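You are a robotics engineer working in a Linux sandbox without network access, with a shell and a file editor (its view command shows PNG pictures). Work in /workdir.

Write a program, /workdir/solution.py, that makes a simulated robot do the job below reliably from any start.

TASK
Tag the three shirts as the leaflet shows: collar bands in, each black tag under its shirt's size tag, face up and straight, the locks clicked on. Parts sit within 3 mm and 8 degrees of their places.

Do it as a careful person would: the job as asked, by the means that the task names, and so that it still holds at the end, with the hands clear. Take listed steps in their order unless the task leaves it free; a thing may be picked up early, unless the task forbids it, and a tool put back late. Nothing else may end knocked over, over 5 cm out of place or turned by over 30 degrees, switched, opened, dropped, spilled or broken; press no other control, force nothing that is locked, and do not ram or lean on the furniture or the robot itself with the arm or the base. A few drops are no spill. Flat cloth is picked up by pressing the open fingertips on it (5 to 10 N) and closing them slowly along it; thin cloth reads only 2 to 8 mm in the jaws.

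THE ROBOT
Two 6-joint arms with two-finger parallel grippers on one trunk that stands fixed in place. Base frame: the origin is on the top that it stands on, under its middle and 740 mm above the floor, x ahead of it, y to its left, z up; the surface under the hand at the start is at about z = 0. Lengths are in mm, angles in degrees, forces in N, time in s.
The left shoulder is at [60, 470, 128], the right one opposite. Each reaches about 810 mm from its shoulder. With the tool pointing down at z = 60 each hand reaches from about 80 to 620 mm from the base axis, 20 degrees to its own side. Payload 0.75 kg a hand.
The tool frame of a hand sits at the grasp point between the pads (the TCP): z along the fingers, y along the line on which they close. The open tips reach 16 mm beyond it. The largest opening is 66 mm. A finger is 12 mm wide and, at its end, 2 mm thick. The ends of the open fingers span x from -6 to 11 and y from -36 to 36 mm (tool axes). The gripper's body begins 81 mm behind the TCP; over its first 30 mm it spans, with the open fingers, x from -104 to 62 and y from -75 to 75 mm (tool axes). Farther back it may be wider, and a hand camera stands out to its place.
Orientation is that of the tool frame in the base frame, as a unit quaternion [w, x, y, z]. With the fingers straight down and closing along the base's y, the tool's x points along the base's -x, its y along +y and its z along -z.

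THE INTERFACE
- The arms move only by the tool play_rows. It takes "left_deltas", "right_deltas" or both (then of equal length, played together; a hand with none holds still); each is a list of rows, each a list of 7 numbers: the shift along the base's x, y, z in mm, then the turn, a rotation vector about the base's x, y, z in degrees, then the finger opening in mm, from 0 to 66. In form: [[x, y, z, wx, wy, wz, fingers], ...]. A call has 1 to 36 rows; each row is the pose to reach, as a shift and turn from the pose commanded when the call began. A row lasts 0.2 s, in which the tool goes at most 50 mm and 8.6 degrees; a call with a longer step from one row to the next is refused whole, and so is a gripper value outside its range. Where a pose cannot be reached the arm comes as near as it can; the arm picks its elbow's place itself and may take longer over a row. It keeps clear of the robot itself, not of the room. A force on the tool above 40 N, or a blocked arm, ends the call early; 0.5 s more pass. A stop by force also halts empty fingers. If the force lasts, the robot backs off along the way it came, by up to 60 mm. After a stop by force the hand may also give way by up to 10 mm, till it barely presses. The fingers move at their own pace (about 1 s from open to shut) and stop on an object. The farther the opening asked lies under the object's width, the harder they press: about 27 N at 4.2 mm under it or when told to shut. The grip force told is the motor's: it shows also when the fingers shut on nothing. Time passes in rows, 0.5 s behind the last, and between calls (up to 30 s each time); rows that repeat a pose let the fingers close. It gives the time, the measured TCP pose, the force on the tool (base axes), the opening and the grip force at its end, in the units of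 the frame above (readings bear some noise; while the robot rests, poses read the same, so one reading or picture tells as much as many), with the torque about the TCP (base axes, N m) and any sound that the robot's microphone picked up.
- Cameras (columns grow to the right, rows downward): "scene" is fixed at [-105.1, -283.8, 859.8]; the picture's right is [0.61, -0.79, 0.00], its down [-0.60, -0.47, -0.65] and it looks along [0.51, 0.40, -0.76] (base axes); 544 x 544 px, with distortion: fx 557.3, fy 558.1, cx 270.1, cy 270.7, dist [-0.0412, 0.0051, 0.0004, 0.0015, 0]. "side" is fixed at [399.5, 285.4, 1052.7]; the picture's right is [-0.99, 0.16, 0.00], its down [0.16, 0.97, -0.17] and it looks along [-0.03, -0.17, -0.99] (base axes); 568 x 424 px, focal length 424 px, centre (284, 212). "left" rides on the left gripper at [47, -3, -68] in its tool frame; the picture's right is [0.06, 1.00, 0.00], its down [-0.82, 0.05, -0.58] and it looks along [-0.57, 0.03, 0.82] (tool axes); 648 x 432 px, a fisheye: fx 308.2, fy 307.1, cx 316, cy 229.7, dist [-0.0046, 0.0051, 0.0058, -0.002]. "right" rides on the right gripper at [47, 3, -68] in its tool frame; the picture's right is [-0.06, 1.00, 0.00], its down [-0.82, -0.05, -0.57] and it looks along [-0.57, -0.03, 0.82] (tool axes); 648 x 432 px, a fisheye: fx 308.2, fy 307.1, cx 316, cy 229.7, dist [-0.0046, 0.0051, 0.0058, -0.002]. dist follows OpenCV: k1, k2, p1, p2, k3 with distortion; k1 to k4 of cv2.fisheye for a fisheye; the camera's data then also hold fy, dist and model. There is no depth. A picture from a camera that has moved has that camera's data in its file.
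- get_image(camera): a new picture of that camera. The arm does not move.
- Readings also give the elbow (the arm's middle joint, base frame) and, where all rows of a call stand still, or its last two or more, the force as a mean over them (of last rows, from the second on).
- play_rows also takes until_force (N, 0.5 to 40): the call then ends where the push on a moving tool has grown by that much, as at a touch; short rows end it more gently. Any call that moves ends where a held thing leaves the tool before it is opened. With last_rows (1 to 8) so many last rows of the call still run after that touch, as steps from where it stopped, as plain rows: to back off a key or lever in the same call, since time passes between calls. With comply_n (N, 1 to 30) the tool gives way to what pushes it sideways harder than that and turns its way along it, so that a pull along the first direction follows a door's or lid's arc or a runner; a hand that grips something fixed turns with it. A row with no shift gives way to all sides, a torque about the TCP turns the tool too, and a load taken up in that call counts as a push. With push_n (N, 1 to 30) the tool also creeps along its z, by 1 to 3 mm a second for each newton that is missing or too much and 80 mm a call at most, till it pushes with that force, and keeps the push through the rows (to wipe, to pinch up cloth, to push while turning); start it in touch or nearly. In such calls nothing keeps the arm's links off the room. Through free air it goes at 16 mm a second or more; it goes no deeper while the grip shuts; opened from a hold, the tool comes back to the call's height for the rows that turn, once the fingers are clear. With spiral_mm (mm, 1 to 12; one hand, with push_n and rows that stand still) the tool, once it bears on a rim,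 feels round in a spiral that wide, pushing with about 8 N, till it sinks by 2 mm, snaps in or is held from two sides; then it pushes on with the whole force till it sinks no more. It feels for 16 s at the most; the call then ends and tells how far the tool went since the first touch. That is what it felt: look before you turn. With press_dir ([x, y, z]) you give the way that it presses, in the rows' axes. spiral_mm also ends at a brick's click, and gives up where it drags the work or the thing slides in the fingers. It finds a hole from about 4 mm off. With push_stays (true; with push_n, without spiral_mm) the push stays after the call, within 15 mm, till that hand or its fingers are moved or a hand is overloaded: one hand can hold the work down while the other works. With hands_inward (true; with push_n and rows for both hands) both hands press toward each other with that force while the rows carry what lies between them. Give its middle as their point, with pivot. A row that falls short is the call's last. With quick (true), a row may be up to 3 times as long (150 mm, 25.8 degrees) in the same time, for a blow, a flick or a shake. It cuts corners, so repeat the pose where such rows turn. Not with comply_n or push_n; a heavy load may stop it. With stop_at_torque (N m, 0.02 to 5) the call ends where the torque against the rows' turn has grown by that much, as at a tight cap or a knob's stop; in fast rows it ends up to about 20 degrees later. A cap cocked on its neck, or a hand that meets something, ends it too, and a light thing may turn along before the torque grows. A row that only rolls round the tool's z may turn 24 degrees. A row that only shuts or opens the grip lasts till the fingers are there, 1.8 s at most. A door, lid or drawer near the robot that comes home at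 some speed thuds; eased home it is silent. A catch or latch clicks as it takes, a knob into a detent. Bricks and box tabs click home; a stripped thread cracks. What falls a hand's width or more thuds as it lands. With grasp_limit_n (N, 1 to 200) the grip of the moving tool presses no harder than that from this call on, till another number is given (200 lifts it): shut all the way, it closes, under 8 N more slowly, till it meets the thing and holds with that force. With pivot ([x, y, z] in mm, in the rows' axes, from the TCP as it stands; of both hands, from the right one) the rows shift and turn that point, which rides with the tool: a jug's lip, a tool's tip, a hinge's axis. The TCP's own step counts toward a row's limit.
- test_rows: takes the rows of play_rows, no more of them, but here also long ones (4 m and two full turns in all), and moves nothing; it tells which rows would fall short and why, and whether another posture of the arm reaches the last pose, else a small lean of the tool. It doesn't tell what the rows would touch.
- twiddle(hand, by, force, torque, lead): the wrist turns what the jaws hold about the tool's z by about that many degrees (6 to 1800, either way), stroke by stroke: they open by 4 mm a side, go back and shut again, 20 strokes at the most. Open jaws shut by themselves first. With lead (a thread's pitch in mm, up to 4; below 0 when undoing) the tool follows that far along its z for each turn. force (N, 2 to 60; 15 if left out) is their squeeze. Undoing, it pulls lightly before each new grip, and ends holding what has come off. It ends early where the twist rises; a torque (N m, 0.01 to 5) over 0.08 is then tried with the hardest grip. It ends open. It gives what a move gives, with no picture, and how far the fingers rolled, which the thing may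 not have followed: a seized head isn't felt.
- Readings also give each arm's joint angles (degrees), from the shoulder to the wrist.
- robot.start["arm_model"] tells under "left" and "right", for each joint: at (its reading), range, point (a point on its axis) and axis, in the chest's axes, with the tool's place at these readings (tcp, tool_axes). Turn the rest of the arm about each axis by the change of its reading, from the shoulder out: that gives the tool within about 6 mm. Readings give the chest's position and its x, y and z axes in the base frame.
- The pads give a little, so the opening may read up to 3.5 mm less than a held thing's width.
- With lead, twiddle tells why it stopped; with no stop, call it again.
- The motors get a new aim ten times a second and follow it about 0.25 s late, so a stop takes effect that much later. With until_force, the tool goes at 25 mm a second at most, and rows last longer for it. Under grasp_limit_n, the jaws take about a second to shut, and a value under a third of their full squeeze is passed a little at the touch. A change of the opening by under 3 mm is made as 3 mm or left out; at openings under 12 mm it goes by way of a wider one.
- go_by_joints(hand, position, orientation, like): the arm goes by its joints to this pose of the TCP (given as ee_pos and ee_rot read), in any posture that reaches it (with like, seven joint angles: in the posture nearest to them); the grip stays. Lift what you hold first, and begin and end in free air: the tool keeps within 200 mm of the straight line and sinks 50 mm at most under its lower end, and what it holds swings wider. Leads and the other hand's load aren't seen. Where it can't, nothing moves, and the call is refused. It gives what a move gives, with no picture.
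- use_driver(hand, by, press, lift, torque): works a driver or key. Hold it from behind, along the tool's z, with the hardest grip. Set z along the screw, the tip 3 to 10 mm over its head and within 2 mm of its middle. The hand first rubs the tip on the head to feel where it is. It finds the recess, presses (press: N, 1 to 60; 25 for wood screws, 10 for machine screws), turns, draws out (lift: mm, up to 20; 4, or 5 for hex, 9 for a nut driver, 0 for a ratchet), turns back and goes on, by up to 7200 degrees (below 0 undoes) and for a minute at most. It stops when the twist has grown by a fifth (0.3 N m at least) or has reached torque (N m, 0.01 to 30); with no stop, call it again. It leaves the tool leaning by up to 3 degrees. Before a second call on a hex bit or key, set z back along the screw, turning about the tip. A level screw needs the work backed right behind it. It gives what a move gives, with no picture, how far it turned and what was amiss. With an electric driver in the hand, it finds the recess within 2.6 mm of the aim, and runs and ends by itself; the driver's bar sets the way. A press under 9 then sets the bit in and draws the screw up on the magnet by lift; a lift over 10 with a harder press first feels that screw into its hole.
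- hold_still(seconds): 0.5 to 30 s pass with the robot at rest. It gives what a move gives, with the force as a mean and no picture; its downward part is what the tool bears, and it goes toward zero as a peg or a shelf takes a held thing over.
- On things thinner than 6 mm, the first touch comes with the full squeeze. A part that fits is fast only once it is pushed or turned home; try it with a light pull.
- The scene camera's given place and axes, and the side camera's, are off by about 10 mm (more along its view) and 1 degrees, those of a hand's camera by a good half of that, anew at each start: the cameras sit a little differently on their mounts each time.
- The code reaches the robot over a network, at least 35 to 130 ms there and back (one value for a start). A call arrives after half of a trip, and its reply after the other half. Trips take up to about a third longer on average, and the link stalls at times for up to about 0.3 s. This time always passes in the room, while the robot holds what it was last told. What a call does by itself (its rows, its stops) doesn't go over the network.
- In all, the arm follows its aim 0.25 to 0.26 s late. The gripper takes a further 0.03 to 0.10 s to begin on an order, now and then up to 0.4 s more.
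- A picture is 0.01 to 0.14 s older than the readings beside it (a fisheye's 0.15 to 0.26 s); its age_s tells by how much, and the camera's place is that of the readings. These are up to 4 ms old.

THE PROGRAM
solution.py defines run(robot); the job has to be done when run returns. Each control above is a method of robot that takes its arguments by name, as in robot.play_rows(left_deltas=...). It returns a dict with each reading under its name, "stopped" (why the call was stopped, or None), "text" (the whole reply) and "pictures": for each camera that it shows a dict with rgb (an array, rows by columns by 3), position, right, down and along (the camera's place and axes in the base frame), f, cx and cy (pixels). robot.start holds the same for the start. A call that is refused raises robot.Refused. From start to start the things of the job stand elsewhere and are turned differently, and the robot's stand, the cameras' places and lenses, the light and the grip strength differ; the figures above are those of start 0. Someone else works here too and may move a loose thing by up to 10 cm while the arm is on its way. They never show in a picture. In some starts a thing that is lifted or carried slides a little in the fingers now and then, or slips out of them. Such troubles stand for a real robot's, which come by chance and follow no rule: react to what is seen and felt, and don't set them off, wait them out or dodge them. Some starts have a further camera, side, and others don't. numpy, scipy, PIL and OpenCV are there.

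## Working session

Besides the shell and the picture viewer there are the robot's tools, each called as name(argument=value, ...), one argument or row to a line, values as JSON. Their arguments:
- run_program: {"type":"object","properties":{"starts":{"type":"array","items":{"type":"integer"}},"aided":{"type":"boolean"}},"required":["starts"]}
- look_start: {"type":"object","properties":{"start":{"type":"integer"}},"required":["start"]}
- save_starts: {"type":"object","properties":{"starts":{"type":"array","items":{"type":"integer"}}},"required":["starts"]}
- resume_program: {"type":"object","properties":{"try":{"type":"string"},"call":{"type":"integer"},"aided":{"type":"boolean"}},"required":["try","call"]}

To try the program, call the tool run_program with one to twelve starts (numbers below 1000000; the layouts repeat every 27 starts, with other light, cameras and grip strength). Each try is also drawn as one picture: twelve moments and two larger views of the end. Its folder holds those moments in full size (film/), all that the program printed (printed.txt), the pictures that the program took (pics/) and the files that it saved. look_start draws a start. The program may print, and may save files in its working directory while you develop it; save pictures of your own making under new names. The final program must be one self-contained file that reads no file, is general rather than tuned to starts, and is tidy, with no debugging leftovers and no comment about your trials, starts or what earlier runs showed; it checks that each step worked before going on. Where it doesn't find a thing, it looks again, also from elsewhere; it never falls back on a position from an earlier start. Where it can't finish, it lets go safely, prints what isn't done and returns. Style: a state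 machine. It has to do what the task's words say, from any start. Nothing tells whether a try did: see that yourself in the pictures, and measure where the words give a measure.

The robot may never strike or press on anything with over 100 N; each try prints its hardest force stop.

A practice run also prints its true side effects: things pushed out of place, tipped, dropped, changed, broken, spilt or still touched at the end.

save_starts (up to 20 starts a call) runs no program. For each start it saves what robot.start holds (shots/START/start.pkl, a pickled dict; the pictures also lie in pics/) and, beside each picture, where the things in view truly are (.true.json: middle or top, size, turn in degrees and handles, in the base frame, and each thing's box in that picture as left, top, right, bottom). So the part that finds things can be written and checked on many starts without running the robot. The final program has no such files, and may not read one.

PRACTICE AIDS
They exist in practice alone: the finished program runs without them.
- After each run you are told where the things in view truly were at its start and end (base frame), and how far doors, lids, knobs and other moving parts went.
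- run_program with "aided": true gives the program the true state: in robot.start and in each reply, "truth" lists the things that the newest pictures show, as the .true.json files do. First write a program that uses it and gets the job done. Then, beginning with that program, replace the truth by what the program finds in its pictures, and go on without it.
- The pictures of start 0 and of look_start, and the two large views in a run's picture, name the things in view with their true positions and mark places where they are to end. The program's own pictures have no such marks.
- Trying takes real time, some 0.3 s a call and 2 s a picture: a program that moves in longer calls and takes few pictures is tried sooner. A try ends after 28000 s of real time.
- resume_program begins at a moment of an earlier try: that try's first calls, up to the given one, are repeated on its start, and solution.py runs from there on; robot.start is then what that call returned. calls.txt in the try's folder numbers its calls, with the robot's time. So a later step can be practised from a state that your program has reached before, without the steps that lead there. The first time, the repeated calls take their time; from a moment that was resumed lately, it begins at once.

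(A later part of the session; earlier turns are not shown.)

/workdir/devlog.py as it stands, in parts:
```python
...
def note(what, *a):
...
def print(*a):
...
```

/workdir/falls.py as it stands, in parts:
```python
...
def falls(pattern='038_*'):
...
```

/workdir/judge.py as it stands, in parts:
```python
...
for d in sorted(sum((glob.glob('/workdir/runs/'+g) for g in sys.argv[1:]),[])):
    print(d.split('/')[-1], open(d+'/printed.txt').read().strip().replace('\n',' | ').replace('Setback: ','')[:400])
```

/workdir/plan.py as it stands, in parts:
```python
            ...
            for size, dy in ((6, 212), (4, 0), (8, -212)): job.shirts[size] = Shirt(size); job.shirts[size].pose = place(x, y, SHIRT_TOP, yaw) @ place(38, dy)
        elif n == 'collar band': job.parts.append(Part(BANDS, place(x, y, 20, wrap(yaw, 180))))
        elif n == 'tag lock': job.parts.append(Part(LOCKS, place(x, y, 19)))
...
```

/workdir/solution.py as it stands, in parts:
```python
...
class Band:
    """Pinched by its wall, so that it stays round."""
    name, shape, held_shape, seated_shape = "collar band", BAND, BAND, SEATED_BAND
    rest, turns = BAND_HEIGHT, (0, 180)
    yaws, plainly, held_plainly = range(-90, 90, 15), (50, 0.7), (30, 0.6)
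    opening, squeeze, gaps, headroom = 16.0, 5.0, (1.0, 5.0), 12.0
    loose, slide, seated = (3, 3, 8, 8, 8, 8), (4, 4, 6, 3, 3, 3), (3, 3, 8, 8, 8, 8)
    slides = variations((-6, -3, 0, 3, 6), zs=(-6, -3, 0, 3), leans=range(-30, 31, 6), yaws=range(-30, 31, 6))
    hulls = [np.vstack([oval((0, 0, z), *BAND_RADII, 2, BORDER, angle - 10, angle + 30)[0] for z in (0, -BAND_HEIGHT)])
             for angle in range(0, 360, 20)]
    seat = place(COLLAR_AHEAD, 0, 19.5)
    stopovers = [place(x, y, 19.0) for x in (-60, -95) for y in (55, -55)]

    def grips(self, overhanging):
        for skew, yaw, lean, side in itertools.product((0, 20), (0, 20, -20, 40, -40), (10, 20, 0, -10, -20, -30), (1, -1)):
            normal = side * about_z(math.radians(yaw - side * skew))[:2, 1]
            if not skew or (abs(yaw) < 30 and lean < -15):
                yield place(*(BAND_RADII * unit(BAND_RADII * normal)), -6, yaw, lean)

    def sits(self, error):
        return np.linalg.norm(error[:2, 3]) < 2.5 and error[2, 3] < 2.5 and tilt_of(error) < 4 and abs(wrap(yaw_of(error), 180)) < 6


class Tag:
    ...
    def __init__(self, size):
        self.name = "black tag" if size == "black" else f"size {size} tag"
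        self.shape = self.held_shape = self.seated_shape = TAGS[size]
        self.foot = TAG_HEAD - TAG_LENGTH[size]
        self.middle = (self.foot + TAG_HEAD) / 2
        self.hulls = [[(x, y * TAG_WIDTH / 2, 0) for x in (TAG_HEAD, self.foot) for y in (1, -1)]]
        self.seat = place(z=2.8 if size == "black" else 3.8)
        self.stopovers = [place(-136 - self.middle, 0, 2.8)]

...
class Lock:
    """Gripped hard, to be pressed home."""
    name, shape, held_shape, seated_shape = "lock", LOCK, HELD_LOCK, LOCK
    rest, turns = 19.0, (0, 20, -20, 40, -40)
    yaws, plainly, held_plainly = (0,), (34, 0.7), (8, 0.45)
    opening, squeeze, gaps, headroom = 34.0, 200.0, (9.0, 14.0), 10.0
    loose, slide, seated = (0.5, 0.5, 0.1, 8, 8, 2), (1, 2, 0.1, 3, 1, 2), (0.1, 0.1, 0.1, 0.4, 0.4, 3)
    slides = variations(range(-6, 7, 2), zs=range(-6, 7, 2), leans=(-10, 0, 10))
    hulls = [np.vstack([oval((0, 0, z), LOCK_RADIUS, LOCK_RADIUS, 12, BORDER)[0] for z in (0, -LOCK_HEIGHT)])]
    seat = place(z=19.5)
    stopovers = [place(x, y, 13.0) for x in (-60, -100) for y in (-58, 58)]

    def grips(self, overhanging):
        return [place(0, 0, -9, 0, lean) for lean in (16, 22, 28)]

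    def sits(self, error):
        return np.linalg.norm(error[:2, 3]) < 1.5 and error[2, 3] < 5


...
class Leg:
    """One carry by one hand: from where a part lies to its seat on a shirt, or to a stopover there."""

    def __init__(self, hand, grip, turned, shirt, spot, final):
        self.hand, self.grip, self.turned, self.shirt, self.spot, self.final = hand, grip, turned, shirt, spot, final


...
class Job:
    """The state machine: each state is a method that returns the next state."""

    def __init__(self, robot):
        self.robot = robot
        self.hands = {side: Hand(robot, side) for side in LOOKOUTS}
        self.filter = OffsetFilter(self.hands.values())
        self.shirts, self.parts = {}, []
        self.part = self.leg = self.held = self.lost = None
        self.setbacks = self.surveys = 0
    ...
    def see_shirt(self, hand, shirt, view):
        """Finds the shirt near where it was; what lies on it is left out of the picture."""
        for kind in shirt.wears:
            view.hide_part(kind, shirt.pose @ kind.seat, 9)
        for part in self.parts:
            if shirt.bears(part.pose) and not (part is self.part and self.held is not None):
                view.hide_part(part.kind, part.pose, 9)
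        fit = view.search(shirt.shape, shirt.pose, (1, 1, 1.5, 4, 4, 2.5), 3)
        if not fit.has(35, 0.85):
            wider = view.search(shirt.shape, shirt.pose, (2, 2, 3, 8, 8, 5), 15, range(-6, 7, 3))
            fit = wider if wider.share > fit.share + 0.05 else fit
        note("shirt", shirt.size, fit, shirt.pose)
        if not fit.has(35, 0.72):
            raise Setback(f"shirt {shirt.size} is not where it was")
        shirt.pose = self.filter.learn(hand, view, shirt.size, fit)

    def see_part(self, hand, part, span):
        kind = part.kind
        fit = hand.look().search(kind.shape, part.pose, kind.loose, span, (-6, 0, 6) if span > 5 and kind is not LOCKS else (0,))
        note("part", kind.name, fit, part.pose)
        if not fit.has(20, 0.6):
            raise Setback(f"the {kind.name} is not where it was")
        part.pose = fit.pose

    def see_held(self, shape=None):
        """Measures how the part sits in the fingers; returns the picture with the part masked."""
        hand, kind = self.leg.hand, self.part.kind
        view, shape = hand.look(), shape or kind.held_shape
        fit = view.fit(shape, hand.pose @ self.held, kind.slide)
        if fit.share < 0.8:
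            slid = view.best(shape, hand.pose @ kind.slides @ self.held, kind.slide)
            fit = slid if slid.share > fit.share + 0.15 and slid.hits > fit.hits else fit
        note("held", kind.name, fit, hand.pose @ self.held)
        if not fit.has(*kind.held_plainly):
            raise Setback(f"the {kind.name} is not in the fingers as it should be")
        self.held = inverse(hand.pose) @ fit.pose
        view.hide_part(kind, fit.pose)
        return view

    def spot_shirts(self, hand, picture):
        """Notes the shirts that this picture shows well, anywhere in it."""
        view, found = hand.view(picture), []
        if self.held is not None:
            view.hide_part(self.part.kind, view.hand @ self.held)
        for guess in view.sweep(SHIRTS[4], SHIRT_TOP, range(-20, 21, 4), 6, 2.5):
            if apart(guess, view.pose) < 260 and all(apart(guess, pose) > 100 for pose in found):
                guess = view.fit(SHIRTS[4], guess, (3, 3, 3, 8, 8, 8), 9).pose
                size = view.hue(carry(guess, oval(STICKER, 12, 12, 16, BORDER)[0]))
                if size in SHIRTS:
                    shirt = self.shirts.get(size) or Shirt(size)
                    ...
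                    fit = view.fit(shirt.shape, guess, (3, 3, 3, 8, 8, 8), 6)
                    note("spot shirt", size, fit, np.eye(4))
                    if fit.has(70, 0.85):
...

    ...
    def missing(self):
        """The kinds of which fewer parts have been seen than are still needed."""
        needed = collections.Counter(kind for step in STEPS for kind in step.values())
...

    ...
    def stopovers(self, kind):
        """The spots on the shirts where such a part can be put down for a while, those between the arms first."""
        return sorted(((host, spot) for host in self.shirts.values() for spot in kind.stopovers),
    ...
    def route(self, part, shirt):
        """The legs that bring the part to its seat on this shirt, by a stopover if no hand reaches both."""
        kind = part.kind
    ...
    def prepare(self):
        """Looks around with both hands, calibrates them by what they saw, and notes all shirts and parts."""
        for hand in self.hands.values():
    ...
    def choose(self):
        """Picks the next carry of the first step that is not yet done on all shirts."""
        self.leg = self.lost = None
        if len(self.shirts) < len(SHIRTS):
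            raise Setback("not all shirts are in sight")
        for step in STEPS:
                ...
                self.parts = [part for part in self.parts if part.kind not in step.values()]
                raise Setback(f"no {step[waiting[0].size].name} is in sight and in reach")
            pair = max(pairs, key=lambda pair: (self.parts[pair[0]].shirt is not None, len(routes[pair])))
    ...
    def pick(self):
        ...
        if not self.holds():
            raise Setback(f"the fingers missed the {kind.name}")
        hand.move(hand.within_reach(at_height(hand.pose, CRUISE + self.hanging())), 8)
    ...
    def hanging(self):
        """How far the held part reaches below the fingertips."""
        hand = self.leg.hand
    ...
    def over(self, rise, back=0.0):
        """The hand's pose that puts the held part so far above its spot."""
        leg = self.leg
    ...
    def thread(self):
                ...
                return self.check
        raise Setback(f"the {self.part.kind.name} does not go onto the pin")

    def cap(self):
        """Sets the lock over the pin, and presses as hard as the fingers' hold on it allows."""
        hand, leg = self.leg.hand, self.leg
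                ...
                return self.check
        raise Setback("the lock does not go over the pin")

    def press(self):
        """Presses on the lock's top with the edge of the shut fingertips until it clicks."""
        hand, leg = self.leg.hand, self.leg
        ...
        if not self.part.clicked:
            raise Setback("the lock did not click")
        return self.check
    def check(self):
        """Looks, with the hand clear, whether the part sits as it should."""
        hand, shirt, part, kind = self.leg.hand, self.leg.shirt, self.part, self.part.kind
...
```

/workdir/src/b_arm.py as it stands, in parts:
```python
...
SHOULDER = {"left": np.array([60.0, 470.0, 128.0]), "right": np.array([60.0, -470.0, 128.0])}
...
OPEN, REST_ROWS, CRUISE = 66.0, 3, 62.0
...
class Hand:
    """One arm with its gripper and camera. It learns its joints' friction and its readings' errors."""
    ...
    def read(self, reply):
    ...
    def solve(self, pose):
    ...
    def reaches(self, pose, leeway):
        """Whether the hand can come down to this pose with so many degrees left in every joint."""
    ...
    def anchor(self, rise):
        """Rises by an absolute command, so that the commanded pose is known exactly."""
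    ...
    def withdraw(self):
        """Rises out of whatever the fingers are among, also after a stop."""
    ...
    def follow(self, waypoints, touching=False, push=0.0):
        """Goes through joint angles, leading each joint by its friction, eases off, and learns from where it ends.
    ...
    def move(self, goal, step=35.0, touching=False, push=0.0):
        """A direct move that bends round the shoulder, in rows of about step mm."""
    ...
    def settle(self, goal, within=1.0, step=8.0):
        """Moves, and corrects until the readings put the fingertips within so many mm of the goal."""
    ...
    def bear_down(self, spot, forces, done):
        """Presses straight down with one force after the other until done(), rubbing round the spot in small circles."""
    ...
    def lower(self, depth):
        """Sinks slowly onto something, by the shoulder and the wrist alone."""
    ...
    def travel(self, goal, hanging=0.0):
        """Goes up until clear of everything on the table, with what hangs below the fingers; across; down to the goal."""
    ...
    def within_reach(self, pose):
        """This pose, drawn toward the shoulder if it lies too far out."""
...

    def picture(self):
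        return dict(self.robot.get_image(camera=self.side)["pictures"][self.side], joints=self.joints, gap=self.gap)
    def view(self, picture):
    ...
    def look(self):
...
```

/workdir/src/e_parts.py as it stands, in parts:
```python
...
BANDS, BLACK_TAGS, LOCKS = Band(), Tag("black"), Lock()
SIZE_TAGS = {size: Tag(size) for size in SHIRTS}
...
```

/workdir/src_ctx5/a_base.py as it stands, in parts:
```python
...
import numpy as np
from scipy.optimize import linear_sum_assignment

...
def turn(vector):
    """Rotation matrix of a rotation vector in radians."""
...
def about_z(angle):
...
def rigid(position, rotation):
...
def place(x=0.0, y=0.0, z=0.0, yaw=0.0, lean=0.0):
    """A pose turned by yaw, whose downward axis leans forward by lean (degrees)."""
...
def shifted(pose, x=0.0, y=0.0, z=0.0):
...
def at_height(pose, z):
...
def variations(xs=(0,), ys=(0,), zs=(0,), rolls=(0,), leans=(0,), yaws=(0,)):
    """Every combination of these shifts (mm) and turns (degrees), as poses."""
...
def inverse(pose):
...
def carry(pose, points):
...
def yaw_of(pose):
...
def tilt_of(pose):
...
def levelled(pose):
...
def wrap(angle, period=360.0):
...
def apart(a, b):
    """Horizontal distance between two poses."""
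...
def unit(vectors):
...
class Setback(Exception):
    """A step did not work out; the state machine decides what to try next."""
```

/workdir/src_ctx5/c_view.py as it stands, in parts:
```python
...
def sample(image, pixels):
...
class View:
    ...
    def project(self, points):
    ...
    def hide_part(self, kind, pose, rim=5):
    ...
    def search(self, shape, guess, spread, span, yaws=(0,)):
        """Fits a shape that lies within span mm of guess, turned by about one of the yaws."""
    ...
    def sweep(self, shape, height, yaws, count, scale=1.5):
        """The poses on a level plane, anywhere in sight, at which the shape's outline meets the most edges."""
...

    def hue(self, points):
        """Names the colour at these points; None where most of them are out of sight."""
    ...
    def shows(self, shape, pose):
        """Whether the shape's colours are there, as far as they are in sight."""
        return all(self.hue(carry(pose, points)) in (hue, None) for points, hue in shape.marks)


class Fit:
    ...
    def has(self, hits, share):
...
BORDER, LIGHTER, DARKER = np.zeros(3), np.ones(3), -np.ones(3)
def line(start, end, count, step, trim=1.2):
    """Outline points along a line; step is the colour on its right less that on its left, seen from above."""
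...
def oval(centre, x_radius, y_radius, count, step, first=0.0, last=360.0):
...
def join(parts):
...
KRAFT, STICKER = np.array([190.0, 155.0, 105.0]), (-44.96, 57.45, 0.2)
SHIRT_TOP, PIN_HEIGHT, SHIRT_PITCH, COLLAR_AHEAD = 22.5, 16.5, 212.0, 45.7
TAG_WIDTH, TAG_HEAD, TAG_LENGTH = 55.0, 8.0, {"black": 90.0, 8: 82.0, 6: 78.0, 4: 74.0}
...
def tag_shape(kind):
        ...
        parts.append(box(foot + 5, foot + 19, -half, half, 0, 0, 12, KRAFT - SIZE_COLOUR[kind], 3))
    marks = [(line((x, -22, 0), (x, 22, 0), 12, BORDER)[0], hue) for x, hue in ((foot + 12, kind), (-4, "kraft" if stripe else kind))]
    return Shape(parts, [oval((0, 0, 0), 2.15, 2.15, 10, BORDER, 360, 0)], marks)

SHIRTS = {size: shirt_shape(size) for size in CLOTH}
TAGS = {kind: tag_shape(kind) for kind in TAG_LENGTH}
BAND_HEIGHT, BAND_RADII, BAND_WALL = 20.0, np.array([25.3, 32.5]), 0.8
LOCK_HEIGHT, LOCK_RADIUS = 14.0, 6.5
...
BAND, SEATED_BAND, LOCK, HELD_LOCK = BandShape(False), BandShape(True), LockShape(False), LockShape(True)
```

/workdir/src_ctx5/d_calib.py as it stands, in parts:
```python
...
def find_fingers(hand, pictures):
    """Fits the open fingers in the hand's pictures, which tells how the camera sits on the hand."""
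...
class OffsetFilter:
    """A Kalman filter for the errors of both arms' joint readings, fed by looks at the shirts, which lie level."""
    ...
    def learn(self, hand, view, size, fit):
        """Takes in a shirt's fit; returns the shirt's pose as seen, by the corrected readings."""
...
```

View /workdir/v/a.png

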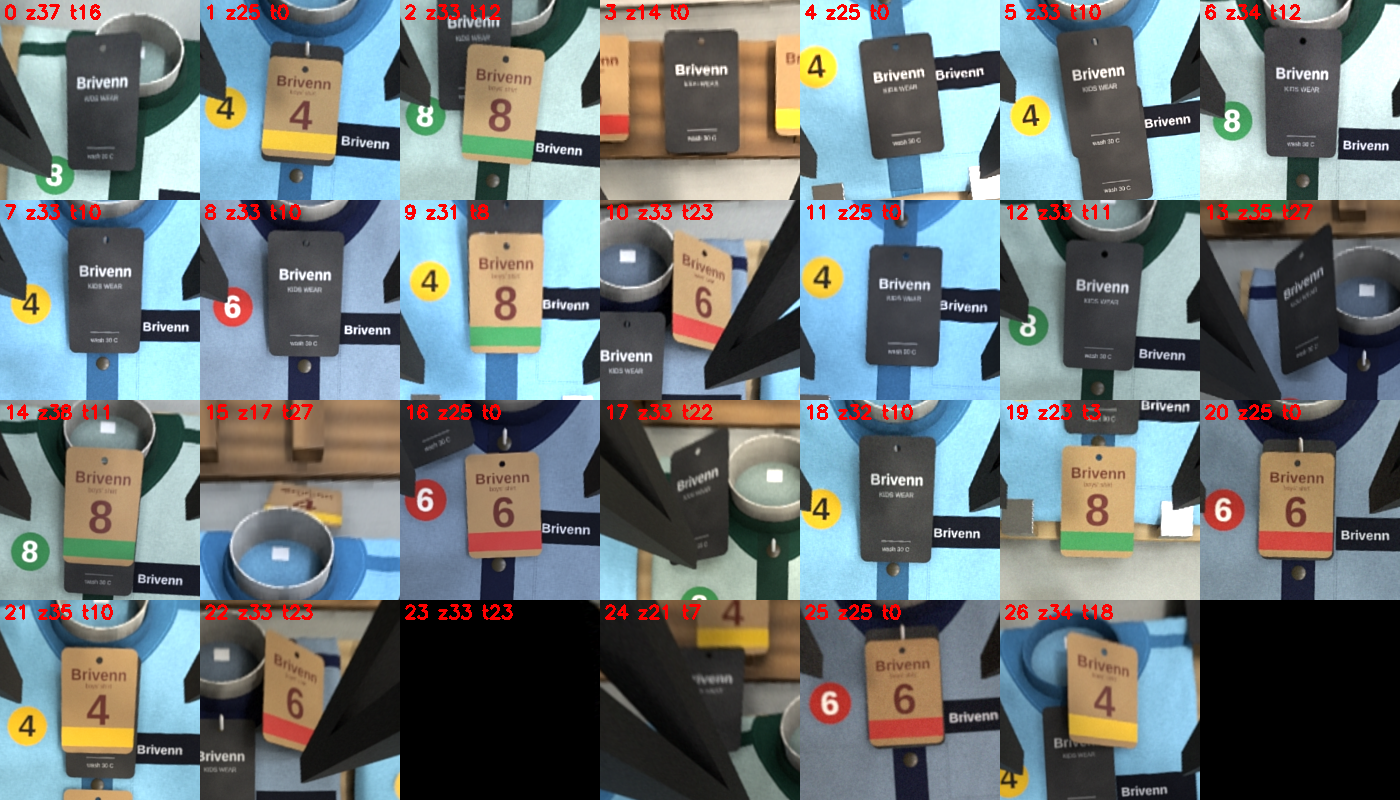

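```bash
cd /workdir && cat >> src/c_view.py <<'E'


class Print:
    """What a tag's face looks like, taken from a picture of it, so that it can be found however it lies."""
    SCALE = 2.0  # pixels per mm

    def __init__(self, view, pose, foot):
        self.points = self.grid(foot + 1, TAG_HEAD - 1, 1 - TAG_WIDTH / 2, TAG_WIDTH / 2 - 1, 0)
        self.grey, self.free = view.unfold(carry(pose, self.points))
        self.spots, self.looks = self.features(self.grey, self.free, self.points)

    def grid(self, x0, x1, y0, y1, z):
        xs, ys = np.meshgrid(np.arange(x0, x1, 1 / self.SCALE), np.arange(y0, y1, 1 / self.SCALE), indexing="ij")
        return np.stack([xs, ys, np.full_like(xs, z)], -1)

    @staticmethod
    def features(grey, free, points):
        """The places of a picture's features, and their descriptions."""
        keys, looks = cv2.SIFT_create(contrastThreshold=0.02).detectAndCompute(np.uint8(grey), np.uint8(free))
        return np.array([points[round(key.pt[1]), round(key.pt[0])] for key in keys]), looks

    def likeness(self, view, pose):
        """How well the picture at this pose correlates with the print."""
        grey, free = view.unfold(carry(pose, self.points))
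        both = free & self.free
        if both.mean() < 0.5:
            return 0.0
        details = [(cv2.GaussianBlur(image, (0, 0), 2) - cv2.GaussianBlur(image, (0, 0), 12))[both] for image in (grey, self.grey)]
        return np.corrcoef(*details)[0, 1]

    def sightings(self, view):
        """Rough poses at which the picture shows this print."""
        x, y = view.pose[:2, 3]
        level = self.grid(x - 80, x + 240, y - 170, y + 170, SHIRT_TOP)
        spots, looks = self.features(*view.unfold(level), level)
        if min(len(spots), len(self.spots)) < 8:
            return
        matches = [match for match in cv2.BFMatcher().match(looks, self.looks) if match.distance < 300]
        own, seen = self.spots[[match.trainIdx for match in matches]], spots[[match.queryIdx for match in matches]]
        for _ in range(6):
            starts = seen - own
            crowds = np.linalg.norm(starts[:, None] - starts, axis=2) < 18
            if not len(crowds) or crowds.sum(1).max() < 6:
                return
            crowd = crowds[crowds.sum(1).argmax()]
            _, agree = cv2.estimateAffine2D(own[crowd, :2], seen[crowd, :2], ransacReprojThreshold=1.5)
            crowd[crowd] = agree.ravel() > 0 if agree.any() else True
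            yield self.pose_of(view, own[crowd], seen[crowd])
            own, seen = own[~crowd], seen[~crowd]

    @staticmethod
    def pose_of(view, own, seen):
        """The pose, not far from level, that puts these points of the print where they are seen."""
        middle, pixels = own.mean(0), view.project(seen)

        def pose(values):
            return rigid(seen.mean(0) + values[3:], turn(values[:3])) @ place(*-middle)

        def misses(values):
            return np.r_[(view.project(carry(pose(values), own)) - pixels).ravel(), values / [0.3, 0.3, 1, 30, 30, 12]]

        return pose(least_squares(misses, np.zeros(6), loss="soft_l1").x)
E
python3 - <<'E'
p='/workdir/src/c_view.py'; s=open(p).read()
s=s.replace('''    def hue(self, points):''','''    def unfold(self, points):
        """The brightness at a grid of points, and which of them are in sight."""
        pixels = self.project(points)
        return sample(np.sqrt(255 * self.image.mean(2)), pixels), sample(self.free, pixels) > 0.99

    def hue(self, points):''')
open(p,'w').write(s)
p='/workdir/src/a_base.py'; s=open(p).read()
s=s.replace("from scipy.optimize import linear_sum_assignment","from scipy.optimize import least_squares, linear_sum_assignment")
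open(p,'w').write(s)
E
cat > t.py <<'E'
from falls import *
F=falls(); t0=time.time()
for k,f in enumerate(F):
    R=f['run']; kind=BLACK_TAGS if f['size']=='black' else SIZE_TAGS[f['size']]
    if not hasattr(R,'full'):
        R.full=True
    fits=[x for x in R.fits if x['shape']==f"TAGS[{f['size']!r}]" and x['view']<f['views'][0] and x['fn']=='search' and x['pose'][0,3]>440 and x['share']>0.9]
    if fits: x=fits[-1]; v0=R.view(x['view'],False); pose=x['pose']
    else:
        # fits were lost: refit at the rack
        best=None
        for i in range(f['views'][0],0,-1):
            V=R.D['views'][i]
            if V['hand'] is not None and V['hand'][0,3]>420 and V['hand'][2,3]<30 and V['gap']>60:
                v0=R.view(i,False); fit=v0.search(kind.shape,at_height(levelled(V['hand']),14.5)@place(-kind.middle),kind.loose,25,(0,))
                if fit.share>0.85: pose=fit.pose; break
    P=Print(v0,pose,kind.foot); out=[]
    for i in f['views']:
        v=R.view(i,False); got=[]
        for g in P.sightings(v):
            mid=place(kind.middle)
            fit=v.best(kind.shape,g@mid@variations(zs=(-4,0,4),rolls=(-8,0,8),leans=(-8,0,8),yaws=(-3,0,3))@inverse(mid),(8,8,5,5,5,8))
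            c=(fit.pose@mid)[:3,3]; d=math.dist(c,f['truth']['centre']); lk=P.likeness(v,fit.pose)
            if (lk>0.4 or d<25) and v.shows(kind.shape,fit.pose): got.append(f"{'*' if d<8 else ''}d{d:.0f}t{tilt_of(fit.pose)-f['truth']['tilt']:.0f}s{fit.share*100:.0f}l{lk*100:.0f}")
        out.append(' '.join(got))
    print(k,f['size'],len(P.spots),' | '.join(out))
print(time.time()-t0)
E
python3 t.py
```

```text
0 black 96 *d5t0s94l92 d17t100s35l-9 | *d5t1s93l95 d22t115s33l3 | *d5t0s96l92 *d5t0s96l91
1 4 82 *d7t1s99l94 | *d7t0s100l83 | *d7t1s99l89
2 8 95 *d6t1s100l93 | *d6t-0s99l82 | *d6t1s99l92 *d6t-0s99l92
3 black 88 *d5t0s98l95 | *d4t1s100l92 | d14t3s87l77
4 black 87 *d3t1s98l93 | d22t24s47l-1 | *d4t1s97l92 *d7t100s34l4 d18t9s41l24
5 black 73 d8t-8s70l9 d8t-8s70l10 | *d6t-5s75l34 d37t62s52l58 | *d4t1s79l57
6 black 104 *d3t0s98l82 d10t8s49l-1 *d8t63s52l1 d9t12s45l10 d13t21s54l20 | *d2t-0s93l89 | *d3t0s94l72 d13t56s55l44 d11t52s55l24 d16t79s49l3
7 black 85 *d6t-0s95l95 | *d5t1s91l96 *d5t1s91l96 | *d7t1s96l92 *d4t66s41l15 d221t2s98l66
8 black 80 *d5t1s94l90 d19t33s63l55 d18t81s30l-24 | *d4t1s85l92 | *d5t1s96l81 d11t54s35l35
9 8 114 d21t53s54l26 | *d6t0s99l97 | *d7t2s97l93
10 6 77 *d4t-1s98l94 |  | *d5t-1s95l93
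11 black 84 *d5t1s94l94 d16t116s27l-8 | *d6t1s100l92 d10t4s64l80 | *d5t1s99l95 *d5t1s99l95
12 black 77 *d7t0s95l81 d8t72s27l42 | *d7t-0s94l83 d209t-11s95l87 | *d7t-0s100l75
13 black 89 d21t91s30l-5 | *d4t0s93l91 d18t9s43l-6 | d287t-26s96l87
14 8 97 *d7t1s99l94 | *d7t0s92l80 | *d7t-0s100l89
15 4 80  |  | 
16 6 96 *d4t1s98l92 | *d5t1s99l84 | *d4t0s100l91
17 black 82 *d2t0s94l94 *d3t0s94l94 | *d3t0s95l94 d18t136s63l70 | d25t-17s31l0
18 black 89 *d3t-0s98l94 d9t8s59l7 | *d4t1s95l93 *d4t0s95l93 | *d2t0s96l84 *d3t20s74l58 *d2t-0s96l83
19 8 124 *d2t-0s100l95 d14t143s42l62 | *d3t-0s100l84 | *d2t0s100l92 *d2t0s95l92
20 6 98 *d5t1s100l96 | *d5t0s100l84 | *d5t1s100l92
21 4 89 *d3t-1s100l95 | *d3t-0s100l84 d23t12s36l8 | *d3t-1s100l91 *d3t0s100l91
22 6 79  |  | *d5t-1s99l92
23 6 79  |  | 
24 black 8  |  | 
25 6 78 *d7t1s99l94 | *d6t1s100l79 | *d7t1s98l91
26 4 1  |  | 
60.76780843734741
```

```bash
cd /workdir && python3 - <<'E'
p='src/c_view.py'; s=open(p).read()
s=s.replace('''        """Whether the shape's colours are there, as far as they are in sight."""
        return all(self.hue(carry(pose, points)) in (hue, None) for points, hue in shape.marks)
''','''        """Whether most of the shape's patches of colour are in sight, and all of those are right."""
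        seen = [(self.hue(carry(pose, points)), hue) for points, hue in shape.marks]
        return 2 * sum(hue == wanted for hue, wanted in seen) >= len(seen) and all(hue in (wanted, None) for hue, wanted in seen)
''')
s=s.replace('''    marks = [(line((x, -22, 0), (x, 22, 0), 12, BORDER)[0], hue) for x, hue in ((foot + 12, kind), (-4, "kraft" if stripe else kind))]
''','''    marks = [(oval((x, y, 0), 3, 4, 12, BORDER)[0], hue)
             for x, hue in ((foot + 12, kind), (-4, "kraft" if stripe else kind)) for y in (-20, 20)]
''')
open(p,'w').write(s)

p='src/b_arm.py'; s=open(p).read()
s=s.replace('''    def picture(self):''','''    def release(self):
        """Lets go and rises; the fingers open only a little at first, so that they wedge nowhere."""
        self.grip(min(OPEN, max(self.gap + 8, 12.0)))
        self.withdraw()
        self.grip(OPEN)

    def picture(self):''')
open(p,'w').write(s)
E
cat > src/e_parts.py <<'E'


# ---------------------------------------------------------------- how the parts are held and where they go

def lattice(xs, ys, zs=(0,)):
    return np.array(list(itertools.product(xs, ys, zs)), float)


class Kind:
    """What the program knows of a kind of part.

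    rest, yaws: how it is laid out. heights, tilts: how else it may lie. seat, stopovers: where it goes on a shirt.
    grips, turns, opening, squeeze, gaps: how it is taken, and the finger gaps that show a hold.
    plainly, held_plainly: the outline points, and their share, that a sighting needs. slides: how it may shift in the fingers.
    loose, slide, seated, askew: how far a fit may stray, for it lying, held, in its seat and fallen.
    """
    fingers, stands, middle, drop = np.zeros((0, 3)), (), 0.0, 0.5
    loose, seated, askew = (3, 3, 8, 8, 8, 8), (3, 3, 8, 8, 8, 8), (8, 8, 8, 8, 8, 8)


class Band(Kind):
    """Pinched by its wall, so that it stays round."""
    name, shape, held_shape, seated_shape = "collar band", BAND, BAND, SEATED_BAND
    rest, heights, yaws, turns, width = BAND_HEIGHT, (20, 31, 42, 53), range(-90, 90, 15), (0, 180), 45.0
    plainly, held_plainly, slide = (50, 0.7), (30, 0.6), (4, 4, 6, 3, 3, 3)
    opening, squeeze, gaps, headroom = 16.0, 5.0, (1.0, 5.0), 12.0
    slides = variations((-6, -3, 0, 3, 6), zs=(-6, -3, 0, 3), leans=range(-30, 31, 6), yaws=range(-30, 31, 6))
    tilts = variations((-3, 0, 3), (-3, 0, 3), rolls=range(-30, 31, 10), leans=range(-30, 31, 10), yaws=(-10, 0, 10))
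    hulls = [np.vstack([oval((0, 0, z), *BAND_RADII, 2, BORDER, angle - 10, angle + 30)[0] for z in (0, -BAND_HEIGHT)])
             for angle in range(0, 360, 20)]
    seat = place(COLLAR_AHEAD, 0, 19.5)
    stopovers = [place(x, y, 19.0) for x in (-60, -95) for y in (55, -55)]

    def __init__(self):
        self.grips = []
        for skew, yaw, lean, side in itertools.product((0, 20), (0, 20, -20, 40, -40), (10, 20, 0, -10, -20, -30), (1, -1)):
            normal = side * about_z(math.radians(yaw - side * skew))[:2, 1]
            if not skew or (abs(yaw) < 30 and lean < -15):
                self.grips.append(place(*(BAND_RADII * unit(BAND_RADII * normal)), -6, yaw, lean))

    def sits(self, error):
        return np.linalg.norm(error[:2, 3]) < 2.5 and error[2, 3] < 2.5 and tilt_of(error) < 4 and abs(wrap(yaw_of(error), 180)) < 6


class Tag(Kind):
    """Held by its long edges, gently; the fingertips need room under them."""
    rest, yaws, turns, width, drop = 14.5, range(-12, 13, 4), (0,), 50.0, 5.0
    plainly, held_plainly = (50, 0.7), (30, 0.6)
    loose, slide, seated = (3, 3, 3, 8, 8, 8), (3, 4, 3, 3, 3, 3), (3, 3, 3, 8, 8, 8)
    opening, squeeze, gaps, headroom = OPEN, 4.0, (52.0, 56.5), 8.0
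    slides = variations(range(-15, 16, 3), zs=(-4, -2, 0, 2, 4), leans=range(-32, 33, 4), yaws=(-4, 0, 4))
    tilts = variations(zs=(-4, 0, 4), rolls=(-8, 0, 8), leans=(-8, 0, 8), yaws=(-3, 0, 3))
    fingers = np.vstack([lattice((-5, 0, 5), (-35, -31, -27.5, 27.5, 31, 35)), lattice((-7, 0, 9), (-40, -33, 33, 40), [10]),
                         lattice((-9, 0, 12), (-44, -33, 33, 44), [20]), lattice((-60, 0, 109), (-75, 0, 75), [85])])

    def __init__(self, size):
        self.name = "black tag" if size == "black" else f"size {size} tag"
        self.shape = self.held_shape = self.seated_shape = TAGS[size]
        self.foot = TAG_HEAD - TAG_LENGTH[size]
        self.middle = middle = (self.foot + TAG_HEAD) / 2
        self.hulls = [lattice((TAG_HEAD, self.foot), (-TAG_WIDTH / 2, TAG_WIDTH / 2))]
        self.stands = [lattice((middle - 44, middle + 44), (-60, 60), [-9.5]), lattice((middle - 34, middle + 32), (-12, 12), [-1])]
        self.seat = place(z=2.8 if size == "black" else 3.8)
        self.stopovers = [place(-136 - middle, 0, 2.8)]
        stations = [(middle, 16), (middle, 22), (middle, 27), (middle - 12, 27), (middle - 22, 27)]
        stations += itertools.product((middle - 12, middle + 12, self.foot + 13, TAG_HEAD - 13, self.foot + 9, TAG_HEAD - 9),
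                                      (10, 18, 2, 27))
        self.grips = [place(x, 0, -6, 0, lean) for x, lean in stations]

    def face(self, margin):
        """Points all over the tag and so far round it."""
        half = TAG_WIDTH / 2 + margin
        return lattice(np.linspace(self.foot - margin, TAG_HEAD + margin, 16), np.linspace(-half, half, 11))

    def sits(self, error):
        aside = carry(error, [self.middle, 0, 0]) - [self.middle, 0, 0]
        return np.linalg.norm(aside[:2]) < 2.3 and error[2, 3] < 3 and tilt_of(error) < 5


class Lock(Kind):
    """Gripped hard, to be pressed home."""
    name, shape, held_shape, seated_shape = "lock", LOCK, HELD_LOCK, LOCK
    rest, heights, yaws, turns, width = 19.0, (14, 19, 27, 38, 50), (0,), (0, 20, -20, 40, -40), 25.0
    plainly, held_plainly = (34, 0.75), (8, 0.45)
    loose = askew = (0.5, 0.5, 0.1, 8, 8, 2)
    slide, seated = (1, 2, 0.1, 3, 1, 2), (0.1, 0.1, 0.1, 0.4, 0.4, 3)
    opening, squeeze, gaps, headroom = 34.0, 200.0, (9.0, 14.0), 10.0
    slides = variations(range(-6, 7, 2), zs=range(-6, 7, 2), leans=(-10, 0, 10))
    tilts = variations()
    hulls = [np.vstack([oval((0, 0, z), LOCK_RADIUS, LOCK_RADIUS, 12, BORDER)[0] for z in (0, -LOCK_HEIGHT)])]
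    seat = place(z=19.5)
    stopovers = [place(x, y, 13.0) for x in (-60, -100) for y in (-58, 58)]
    grips = [place(0, 0, -9, 0, lean) for lean in (16, 22, 28)]

    def sits(self, error):
        return np.linalg.norm(error[:2, 3]) < 1.5 and error[2, 3] < 5


BANDS, BLACK_TAGS, LOCKS = Band(), Tag("black"), Lock()
SIZE_TAGS = {size: Tag(size) for size in SHIRTS}
STEPS = [dict.fromkeys(SHIRTS, BANDS), dict.fromkeys(SHIRTS, BLACK_TAGS), SIZE_TAGS, dict.fromkeys(SHIRTS, LOCKS)]


class Shirt:
    """A shirt, where it was last seen, the parts in place on it by kind, and whether these may have been disturbed."""
    blocks = [lattice((-163, 87), (-113, 113), [-10.5]), lattice((-151, 74), (-95, 95), [-0.3]),  # board, cloth
              lattice((-125, 6), (-11, 11), [1.8]), lattice((-1.5, 1.5), (-1.5, 1.5), [PIN_HEIGHT]),  # placket, pin
              lattice((-160, -134), (48, 72), [3]), lattice((-160, -134), (-48, -72), [3]),  # clips
              oval((COLLAR_AHEAD, 0, 18), 29, 37, 24, BORDER)[0]]

    def __init__(self, size):
        self.size, self.shape, self.pose, self.wears, self.disturbed = size, SHIRTS[size], None, {}, False

    def bears(self, pose):
        x, y = (inverse(self.pose) @ pose)[:2, 3]
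        return -151 < x < 74 and abs(y) < 95

    def needs(self):
        """The kinds of part that are not yet on it, in the leaflet's order."""
        return [step[self.size] for step in STEPS if step[self.size] not in self.wears]

    def has_caught(self, part):
        """Whether the part lies on its pin or in its collar, however straight."""
        error = (inverse(self.pose @ part.kind.seat) @ part.pose)[:3, 3]
        return part.kind in self.needs() and np.linalg.norm(error[:2]) < 6 and error[2] < 7


class Part:
    """A part, where it was last seen, and whether it has left the place where it was laid out."""

    def __init__(self, kind, pose):
        self.kind, self.pose, self.print = kind, pose, None
        self.astray = self.clicked = False
        self.slack = 4.0  # by how much a grip on it may be shallower than usual

    @property
    def middle(self):
        return self.pose @ place(self.kind.middle)

    def seen(self, view, fit):
        self.pose = fit.pose
        if isinstance(self.kind, Tag) and (self.print is None or fit.has(70, 0.9)):
            self.print = Print(view, fit.pose, self.kind.foot)


class Leg:
    """One carry by one hand: from where a part lies to its seat on a shirt, or to a stopover there."""

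    def __init__(self, hand, grip, turned, shirt, spot, final):
        self.hand, self.grip, self.turned, self.shirt, self.spot, self.final = hand, grip, turned, shirt, spot, final


class Relief:
    """The heights of what is on the table, on a millimetre grid, from blocks given by their corners."""
    STRIDE, STRIDES = 4.0, 45
    NEIGHBOURS = [(i, j) for i in (-1, 0, 1) for j in (-1, 0, 1) if i or j]

    def __init__(self, blocks):
        heights = np.zeros((1800, 1800), np.float32)
        for block in sorted(blocks, key=lambda block: block[:, 2].max()):
            cv2.fillConvexPoly(heights, cv2.convexHull(self.cells(block)), block[:, 2].max())
        self.heights = cv2.dilate(heights, np.ones((5, 5), np.uint8))

    @staticmethod
    def cells(points):
        return np.clip(np.round(points[..., :2]).astype(np.int32) + 900, 0, 1799)

    def under(self, points):
        cells = self.cells(points)
        return self.heights[cells[..., 1], cells[..., 0]]

    def lift(self, kind, hand):
        """How far above this pose a hand that takes such a part has to stay."""
        points = carry(hand, kind.fingers)
        return np.max(self.under(points) + 1 - points[:, 2], initial=0)

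    def way_to_edge(self, tag):
        """The shifts by which a tag can be slid, never uphill and wide of obstacles, until one end overhangs."""
        kind, steps = tag.kind, self.STRIDE * np.arange(-self.STRIDES, self.STRIDES + 1)
        shifts = lattice(steps, steps).reshape(len(steps), len(steps), 3)

        def ground(points):
            return self.under(carry(tag.pose, points) + shifts[:, :, None])

        top, support = ground(kind.face(-4)).max(2), ground(lattice(kind.middle + np.array([-9, 0, 9]), (-9, 0, 9)))
        room = top - np.min([ground(lattice((x - 9, x, x + 9), (-38, -32, -26, 26, 32, 38))).max(2)
                             for x in (kind.foot + 13, TAG_HEAD - 13)], axis=0)
        reach = np.min([np.linalg.norm((tag.middle[:3, 3] + shifts - shoulder)[..., :2], axis=2) for shoulder in SHOULDER.values()], 0)
        toll = 1 + np.clip(ground(kind.face(8)).max(2) - np.maximum(support.max(2), top.clip(0, tag.middle[2, 3])), 0, 3)
        toll[support.max(2) > tag.middle[2, 3] + 3] = 50
        toll[0] = toll[:, 0] = np.inf
        costs = np.where((room > 4.5) & (top - support.min(2) < 4) & (160 < reach) & (reach < 640), 5 * toll, np.inf)
        moves = [np.where(np.roll(top, move, (0, 1)) < top + 0.5, toll * math.hypot(*move), np.inf) for move in self.NEIGHBOURS]
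        for _ in range(2 * self.STRIDES):
            options = np.array([costs] + [np.roll(costs, move, (0, 1)) + cost for move, cost in zip(self.NEIGHBOURS, moves)])
            costs = options.min(0)
        cell, way = (self.STRIDES, self.STRIDES), []
        while np.isfinite(costs[cell]) and options[1:, *cell].min() <= costs[cell] + 1e-3:
            cell = tuple(np.subtract(cell, self.NEIGHBOURS[options[1:, *cell].argmin()]))
            way.append(shifts[cell])
        return way
E
cat > src/f_job.py <<'E'


# ---------------------------------------------------------------- the job

PARK = {"left": place(300, 400, 170, 0, 5), "right": place(300, -290, 170, 0, 5)}
LOOKOUTS = {"right": [place(300, -250, 190, 20, 5), place(230, -110, 160, 0, 5), place(270, 20, 130, -15, 20),
                      place(400, -20, 130, 10, 28), place(420, -170, 110, 0, 25)],
            "left": [place(240, 60, 130, -15, 20), place(230, 240, 160, 0, 0), place(400, 130, 130, 0, 28), place(400, 330, 130, 0, 25),
                     place(430, 480, 160, 0, 15), place(290, 480, 170, 20, 0), place(230, 500, 170, 0, -22)]}
LOCK_ON_TIP = 9.0  # how far above its seat a lock rests on the pin's tip
MOST_SETBACKS, MOST_STATES = 12, 120  # since a part was last put in place


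class Job:
    """The state machine: each state is a method that returns the next state."""

    def __init__(self, robot):
        self.robot = robot
        self.hands = {side: Hand(robot, side) for side in LOOKOUTS}
        self.filter = OffsetFilter(self.hands.values())
        self.shirts, self.parts, self.rack = {}, [], []
        self.hand = self.hands["right"]
        self.part = self.shirt = self.leg = self.held = self.lost = self.origin = None
        self.setbacks = self.states = self.surveys = 0

    def run(self):
        state = self.prepare
        while state:
            self.states += 1
            if self.setbacks > MOST_SETBACKS or self.states > MOST_STATES:
                state = self.leave
            try:
                state = state()
            except (Setback, self.robot.Refused) as setback:
                print("Setback:", setback)
                self.setbacks += 1
                state = None if state == self.leave else self.recover
        self.report()

    def report(self):
        for size in SHIRTS:
            if size not in self.shirts:
                print(f"Not done: shirt {size} was not found.")
            elif self.shirts[size].needs():
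                print(f"Not done on shirt {size}:", ", ".join(kind.name for kind in self.shirts[size].needs()))
            else:
                print(f"Shirt {size} is tagged.")

    def use(self, hand):
        """Makes this the hand at work, with the other one out of its way."""
        for other in self.hands.values():
            if other is not hand and abs(other.pose[1, 3]) < abs(PARK[other.side][1, 3]) - 20:
                self.hand = other
                other.travel(PARK[other.side])
        self.hand = hand
        return hand

    def hand_for(self, pose):
        """The hand at work if it gets to this pose with ease, else the one that gets there best."""
        return self.use(self.hand if self.hand.leeway(pose) > 8 else max(self.hands.values(), key=lambda hand: hand.leeway(pose)))

    def others(self, part):
        """The kinds and poses of all other parts, loose or in place."""
        return ([(other.kind, other.pose) for other in self.parts if other is not part]
                + [(kind, shirt.pose @ kind.seat) for shirt in self.shirts.values() for kind in shirt.wears])

    def relief(self, part):
        """The surroundings of this part."""
        return Relief(self.rack + [carry(shirt.pose, block) for shirt in self.shirts.values() for block in shirt.blocks]
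                      + [carry(pose, hull) for kind, pose in self.others(part) for hull in kind.hulls])

    # ---- seeing

    def see_shirt(self, shirt, view):
        """Finds the shirt near where it was; what lies on it is left out of the picture."""
        for kind, pose in self.others(self.part):
            if apart(pose, shirt.pose) < 160:
                view.hide_part(kind, pose, 9)
        fit = view.search(shirt.shape, shirt.pose, (1, 1, 1.5, 4, 4, 2.5), 3)
        if not fit.has(35, 0.85):
            wider = view.search(shirt.shape, shirt.pose, (2, 2, 3, 8, 8, 5), 15, range(-6, 7, 3))
            fit = wider if wider.share > fit.share + 0.05 else fit
        note("shirt", shirt.size, fit, shirt.pose)
        if not fit.has(35, 0.72):
            raise Setback(f"shirt {shirt.size} is not where it was")
        shirt.pose = self.filter.learn(self.hand, view, shirt.size, fit)

    def see_part(self, span):
        """Finds the part within so many mm of where it was."""
        part, kind, view = self.part, self.part.kind, self.hand.look()
        fit = view.search(kind.shape, part.pose, kind.loose, span, (-6, 0, 6) if span > 5 and kind is not LOCKS else (0,))
        note("part", kind.name, fit, part.pose)
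        if not (fit.has(20, 0.6) and view.shows(kind.shape, fit.pose)):
            raise Setback(f"the {kind.name} is not where it was")
        part.seen(view, fit)

    def see_held(self, shape=None):
        """Measures how the part sits in the fingers; returns the picture with the part masked."""
        hand, kind = self.hand, self.part.kind
        view, shape = hand.look(), shape or kind.held_shape
        fit = view.fit(shape, hand.pose @ self.held, kind.slide)
        if fit.share < 0.8:
            slid = view.best(shape, hand.pose @ kind.slides @ self.held, kind.slide)
            fit = slid if slid.share > fit.share + 0.15 and slid.hits > fit.hits else fit
        note("held", kind.name, fit, hand.pose @ self.held)
        if not fit.has(*kind.held_plainly):
            raise Setback(f"the {kind.name} is not in the fingers as it should be")
        self.held = inverse(hand.pose) @ fit.pose
        view.hide_part(kind, fit.pose)
        return view

    def spot_shirts(self, picture, *hidden):
        """Notes the shirts that this picture shows well, anywhere in it; hidden: kinds and poses of parts that cover them."""
        view, found = self.hand.view(picture), []
        for kind, pose in hidden:
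            view.hide_part(kind, pose, 9)
        for guess in view.sweep(SHIRTS[4], SHIRT_TOP, range(-20, 21, 4), 6, 2.5):
            if apart(guess, view.pose) < 260 and all(apart(guess, pose) > 100 for pose in found):
                guess = view.fit(SHIRTS[4], guess, (3, 3, 3, 8, 8, 8), 9).pose
                size = view.hue(carry(guess, oval(STICKER, 12, 12, 16, BORDER)[0]))
                if size in SHIRTS:
                    shirt = self.shirts.get(size) or Shirt(size)
                    for kind in shirt.wears:
                        view.hide_part(kind, guess @ kind.seat, 9)
                    fit = view.fit(shirt.shape, guess, (3, 3, 3, 8, 8, 8), 6)
                    note("spot shirt", size, fit, np.eye(4))
                    if fit.has(70, 0.85):
                        found.append(fit.pose)
                        shirt.pose = self.filter.learn(self.hand, view, size, fit)
                        self.shirts[size] = shirt

    def spot_parts(self, views):
        """Notes the missing parts that these pictures show lying as they were laid out, the plainest first."""
        for kind in self.missing():
            sightings = [(view, view.fit(kind.shape, guess, (1, 1, kind.loose[2], 5, 5, 2), 4))
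                         for view in views for guess in view.sweep(kind.shape, kind.rest, kind.yaws, 16)
                         if apart(guess, view.pose) < 300 and not any(shirt.bears(guess) for shirt in self.shirts.values())]
            for view, fit in sorted(sightings, key=lambda sighting: -sighting[1].hits * sighting[1].share / sighting[1].doubt ** 0.1):
                if (kind in self.missing() and fit.has(*kind.plainly) and view.shows(kind.shape, fit.pose)
                        and all(apart(fit.pose, part.pose) > min(kind.width, part.kind.width) for part in self.parts)):
                    note("spot", kind.name, fit, np.eye(4))
                    part = Part(kind, fit.pose)
                    part.seen(view, fit)
                    part.pose = at_height(levelled(fit.pose), kind.rest)
                    self.parts.append(part)
                    self.rack += [carry(part.pose, block) for block in kind.stands]

    def find(self, part, picture):
        """Whether this picture shows the part, wherever and however it lies; if so, notes its pose and the shirts' anew."""
        kind, view, middle, fits = part.kind, self.hand.view(picture), place(part.kind.middle), []
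        guesses = (part.print.sightings(view) if part.print
                   else [pose for height in kind.heights for pose in view.sweep(kind.shape, height, kind.yaws, 5)])
        for guess in guesses:
            fit = view.best(kind.shape, guess @ middle @ kind.tilts @ inverse(middle), kind.askew)
            if (fit.has(kind.plainly[0], 0.7 if part.print else 0.85) and view.shows(kind.shape, fit.pose)
                    and tilt_of(fit.pose) < 50 and -8 < fit.pose[2, 3] < 80 and apart(fit.pose, view.pose) < 220
                    and (not part.print or part.print.likeness(view, fit.pose) > 0.5)
                    and all(apart(fit.pose, pose) > (7 if part.print else 20) for other, pose in self.others(part) if other is kind)):
                fits.append(fit)
        if not fits:
            return False
        fit = max(fits, key=lambda fit: fit.hits * fit.share)
        self.spot_shirts(picture, (kind, fit.pose))
        part.pose, part.astray = self.hand.pose @ inverse(view.hand) @ fit.pose, True
        note("found", kind.name, fit, np.eye(4))
        for shirt in self.shirts.values():
            shirt.disturbed |= shirt.bears(part.middle)
        return True

    # ---- planning

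    def missing(self):
        """The kinds of which fewer parts have been seen than are still needed."""
        needed = collections.Counter(kind for step in STEPS for kind in step.values())
        needed.subtract(kind for kind, _ in self.others(None))
        return list(+needed)

    def legs(self, part, pose, relief, shirt, spot, final):
        """The ways in which one hand can take the part from this pose to this spot on the shirt, deep and easy grips first."""
        kind = part.kind
        lifts = [(relief.lift(kind, pose @ grip), grip) for grip in kind.grips]
        for most, leeway, hand, (lift, grip) in itertools.product((1.5, part.slack), (14, 6, 0), self.hands.values(), lifts):
            ends = [spot @ place(yaw=yaw) for yaw in kind.turns if lift <= most and abs(wrap(yaw + yaw_of(grip))) < 70]
            end = next((end for end in ends if hand.reaches(shirt.pose @ end @ grip, 14)), None)
            for yaw in kind.turns if end is not None else ():
                start = pose @ place(yaw=yaw) @ grip
                if abs(yaw_of(start)) < 80 and hand.reaches(start, leeway):
                    yield Leg(hand, grip, place(yaw=yaw), shirt, end, final)

    def stopovers(self, kind):
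        """The spots on the shirts where such a part can be put down for a while, those between the arms first."""
        return sorted(((host, spot) for host in self.shirts.values() for spot in kind.stopovers),
                      key=lambda stop: abs((stop[0].pose @ stop[1])[1, 3]))

    def route(self, part, shirt):
        """The legs that bring the part to its seat on this shirt, by a stopover if no hand reaches both."""
        kind, relief = part.kind, self.relief(part)
        direct = next(self.legs(part, part.pose, relief, shirt, kind.seat, True), None)
        if direct:
            return [direct]
        for host, spot in self.stopovers(kind)[:4]:
            last = next(self.legs(part, host.pose @ spot, relief, shirt, kind.seat, True), None)
            first = last and next(self.legs(part, part.pose, relief, host, spot, False), None)
            if first:
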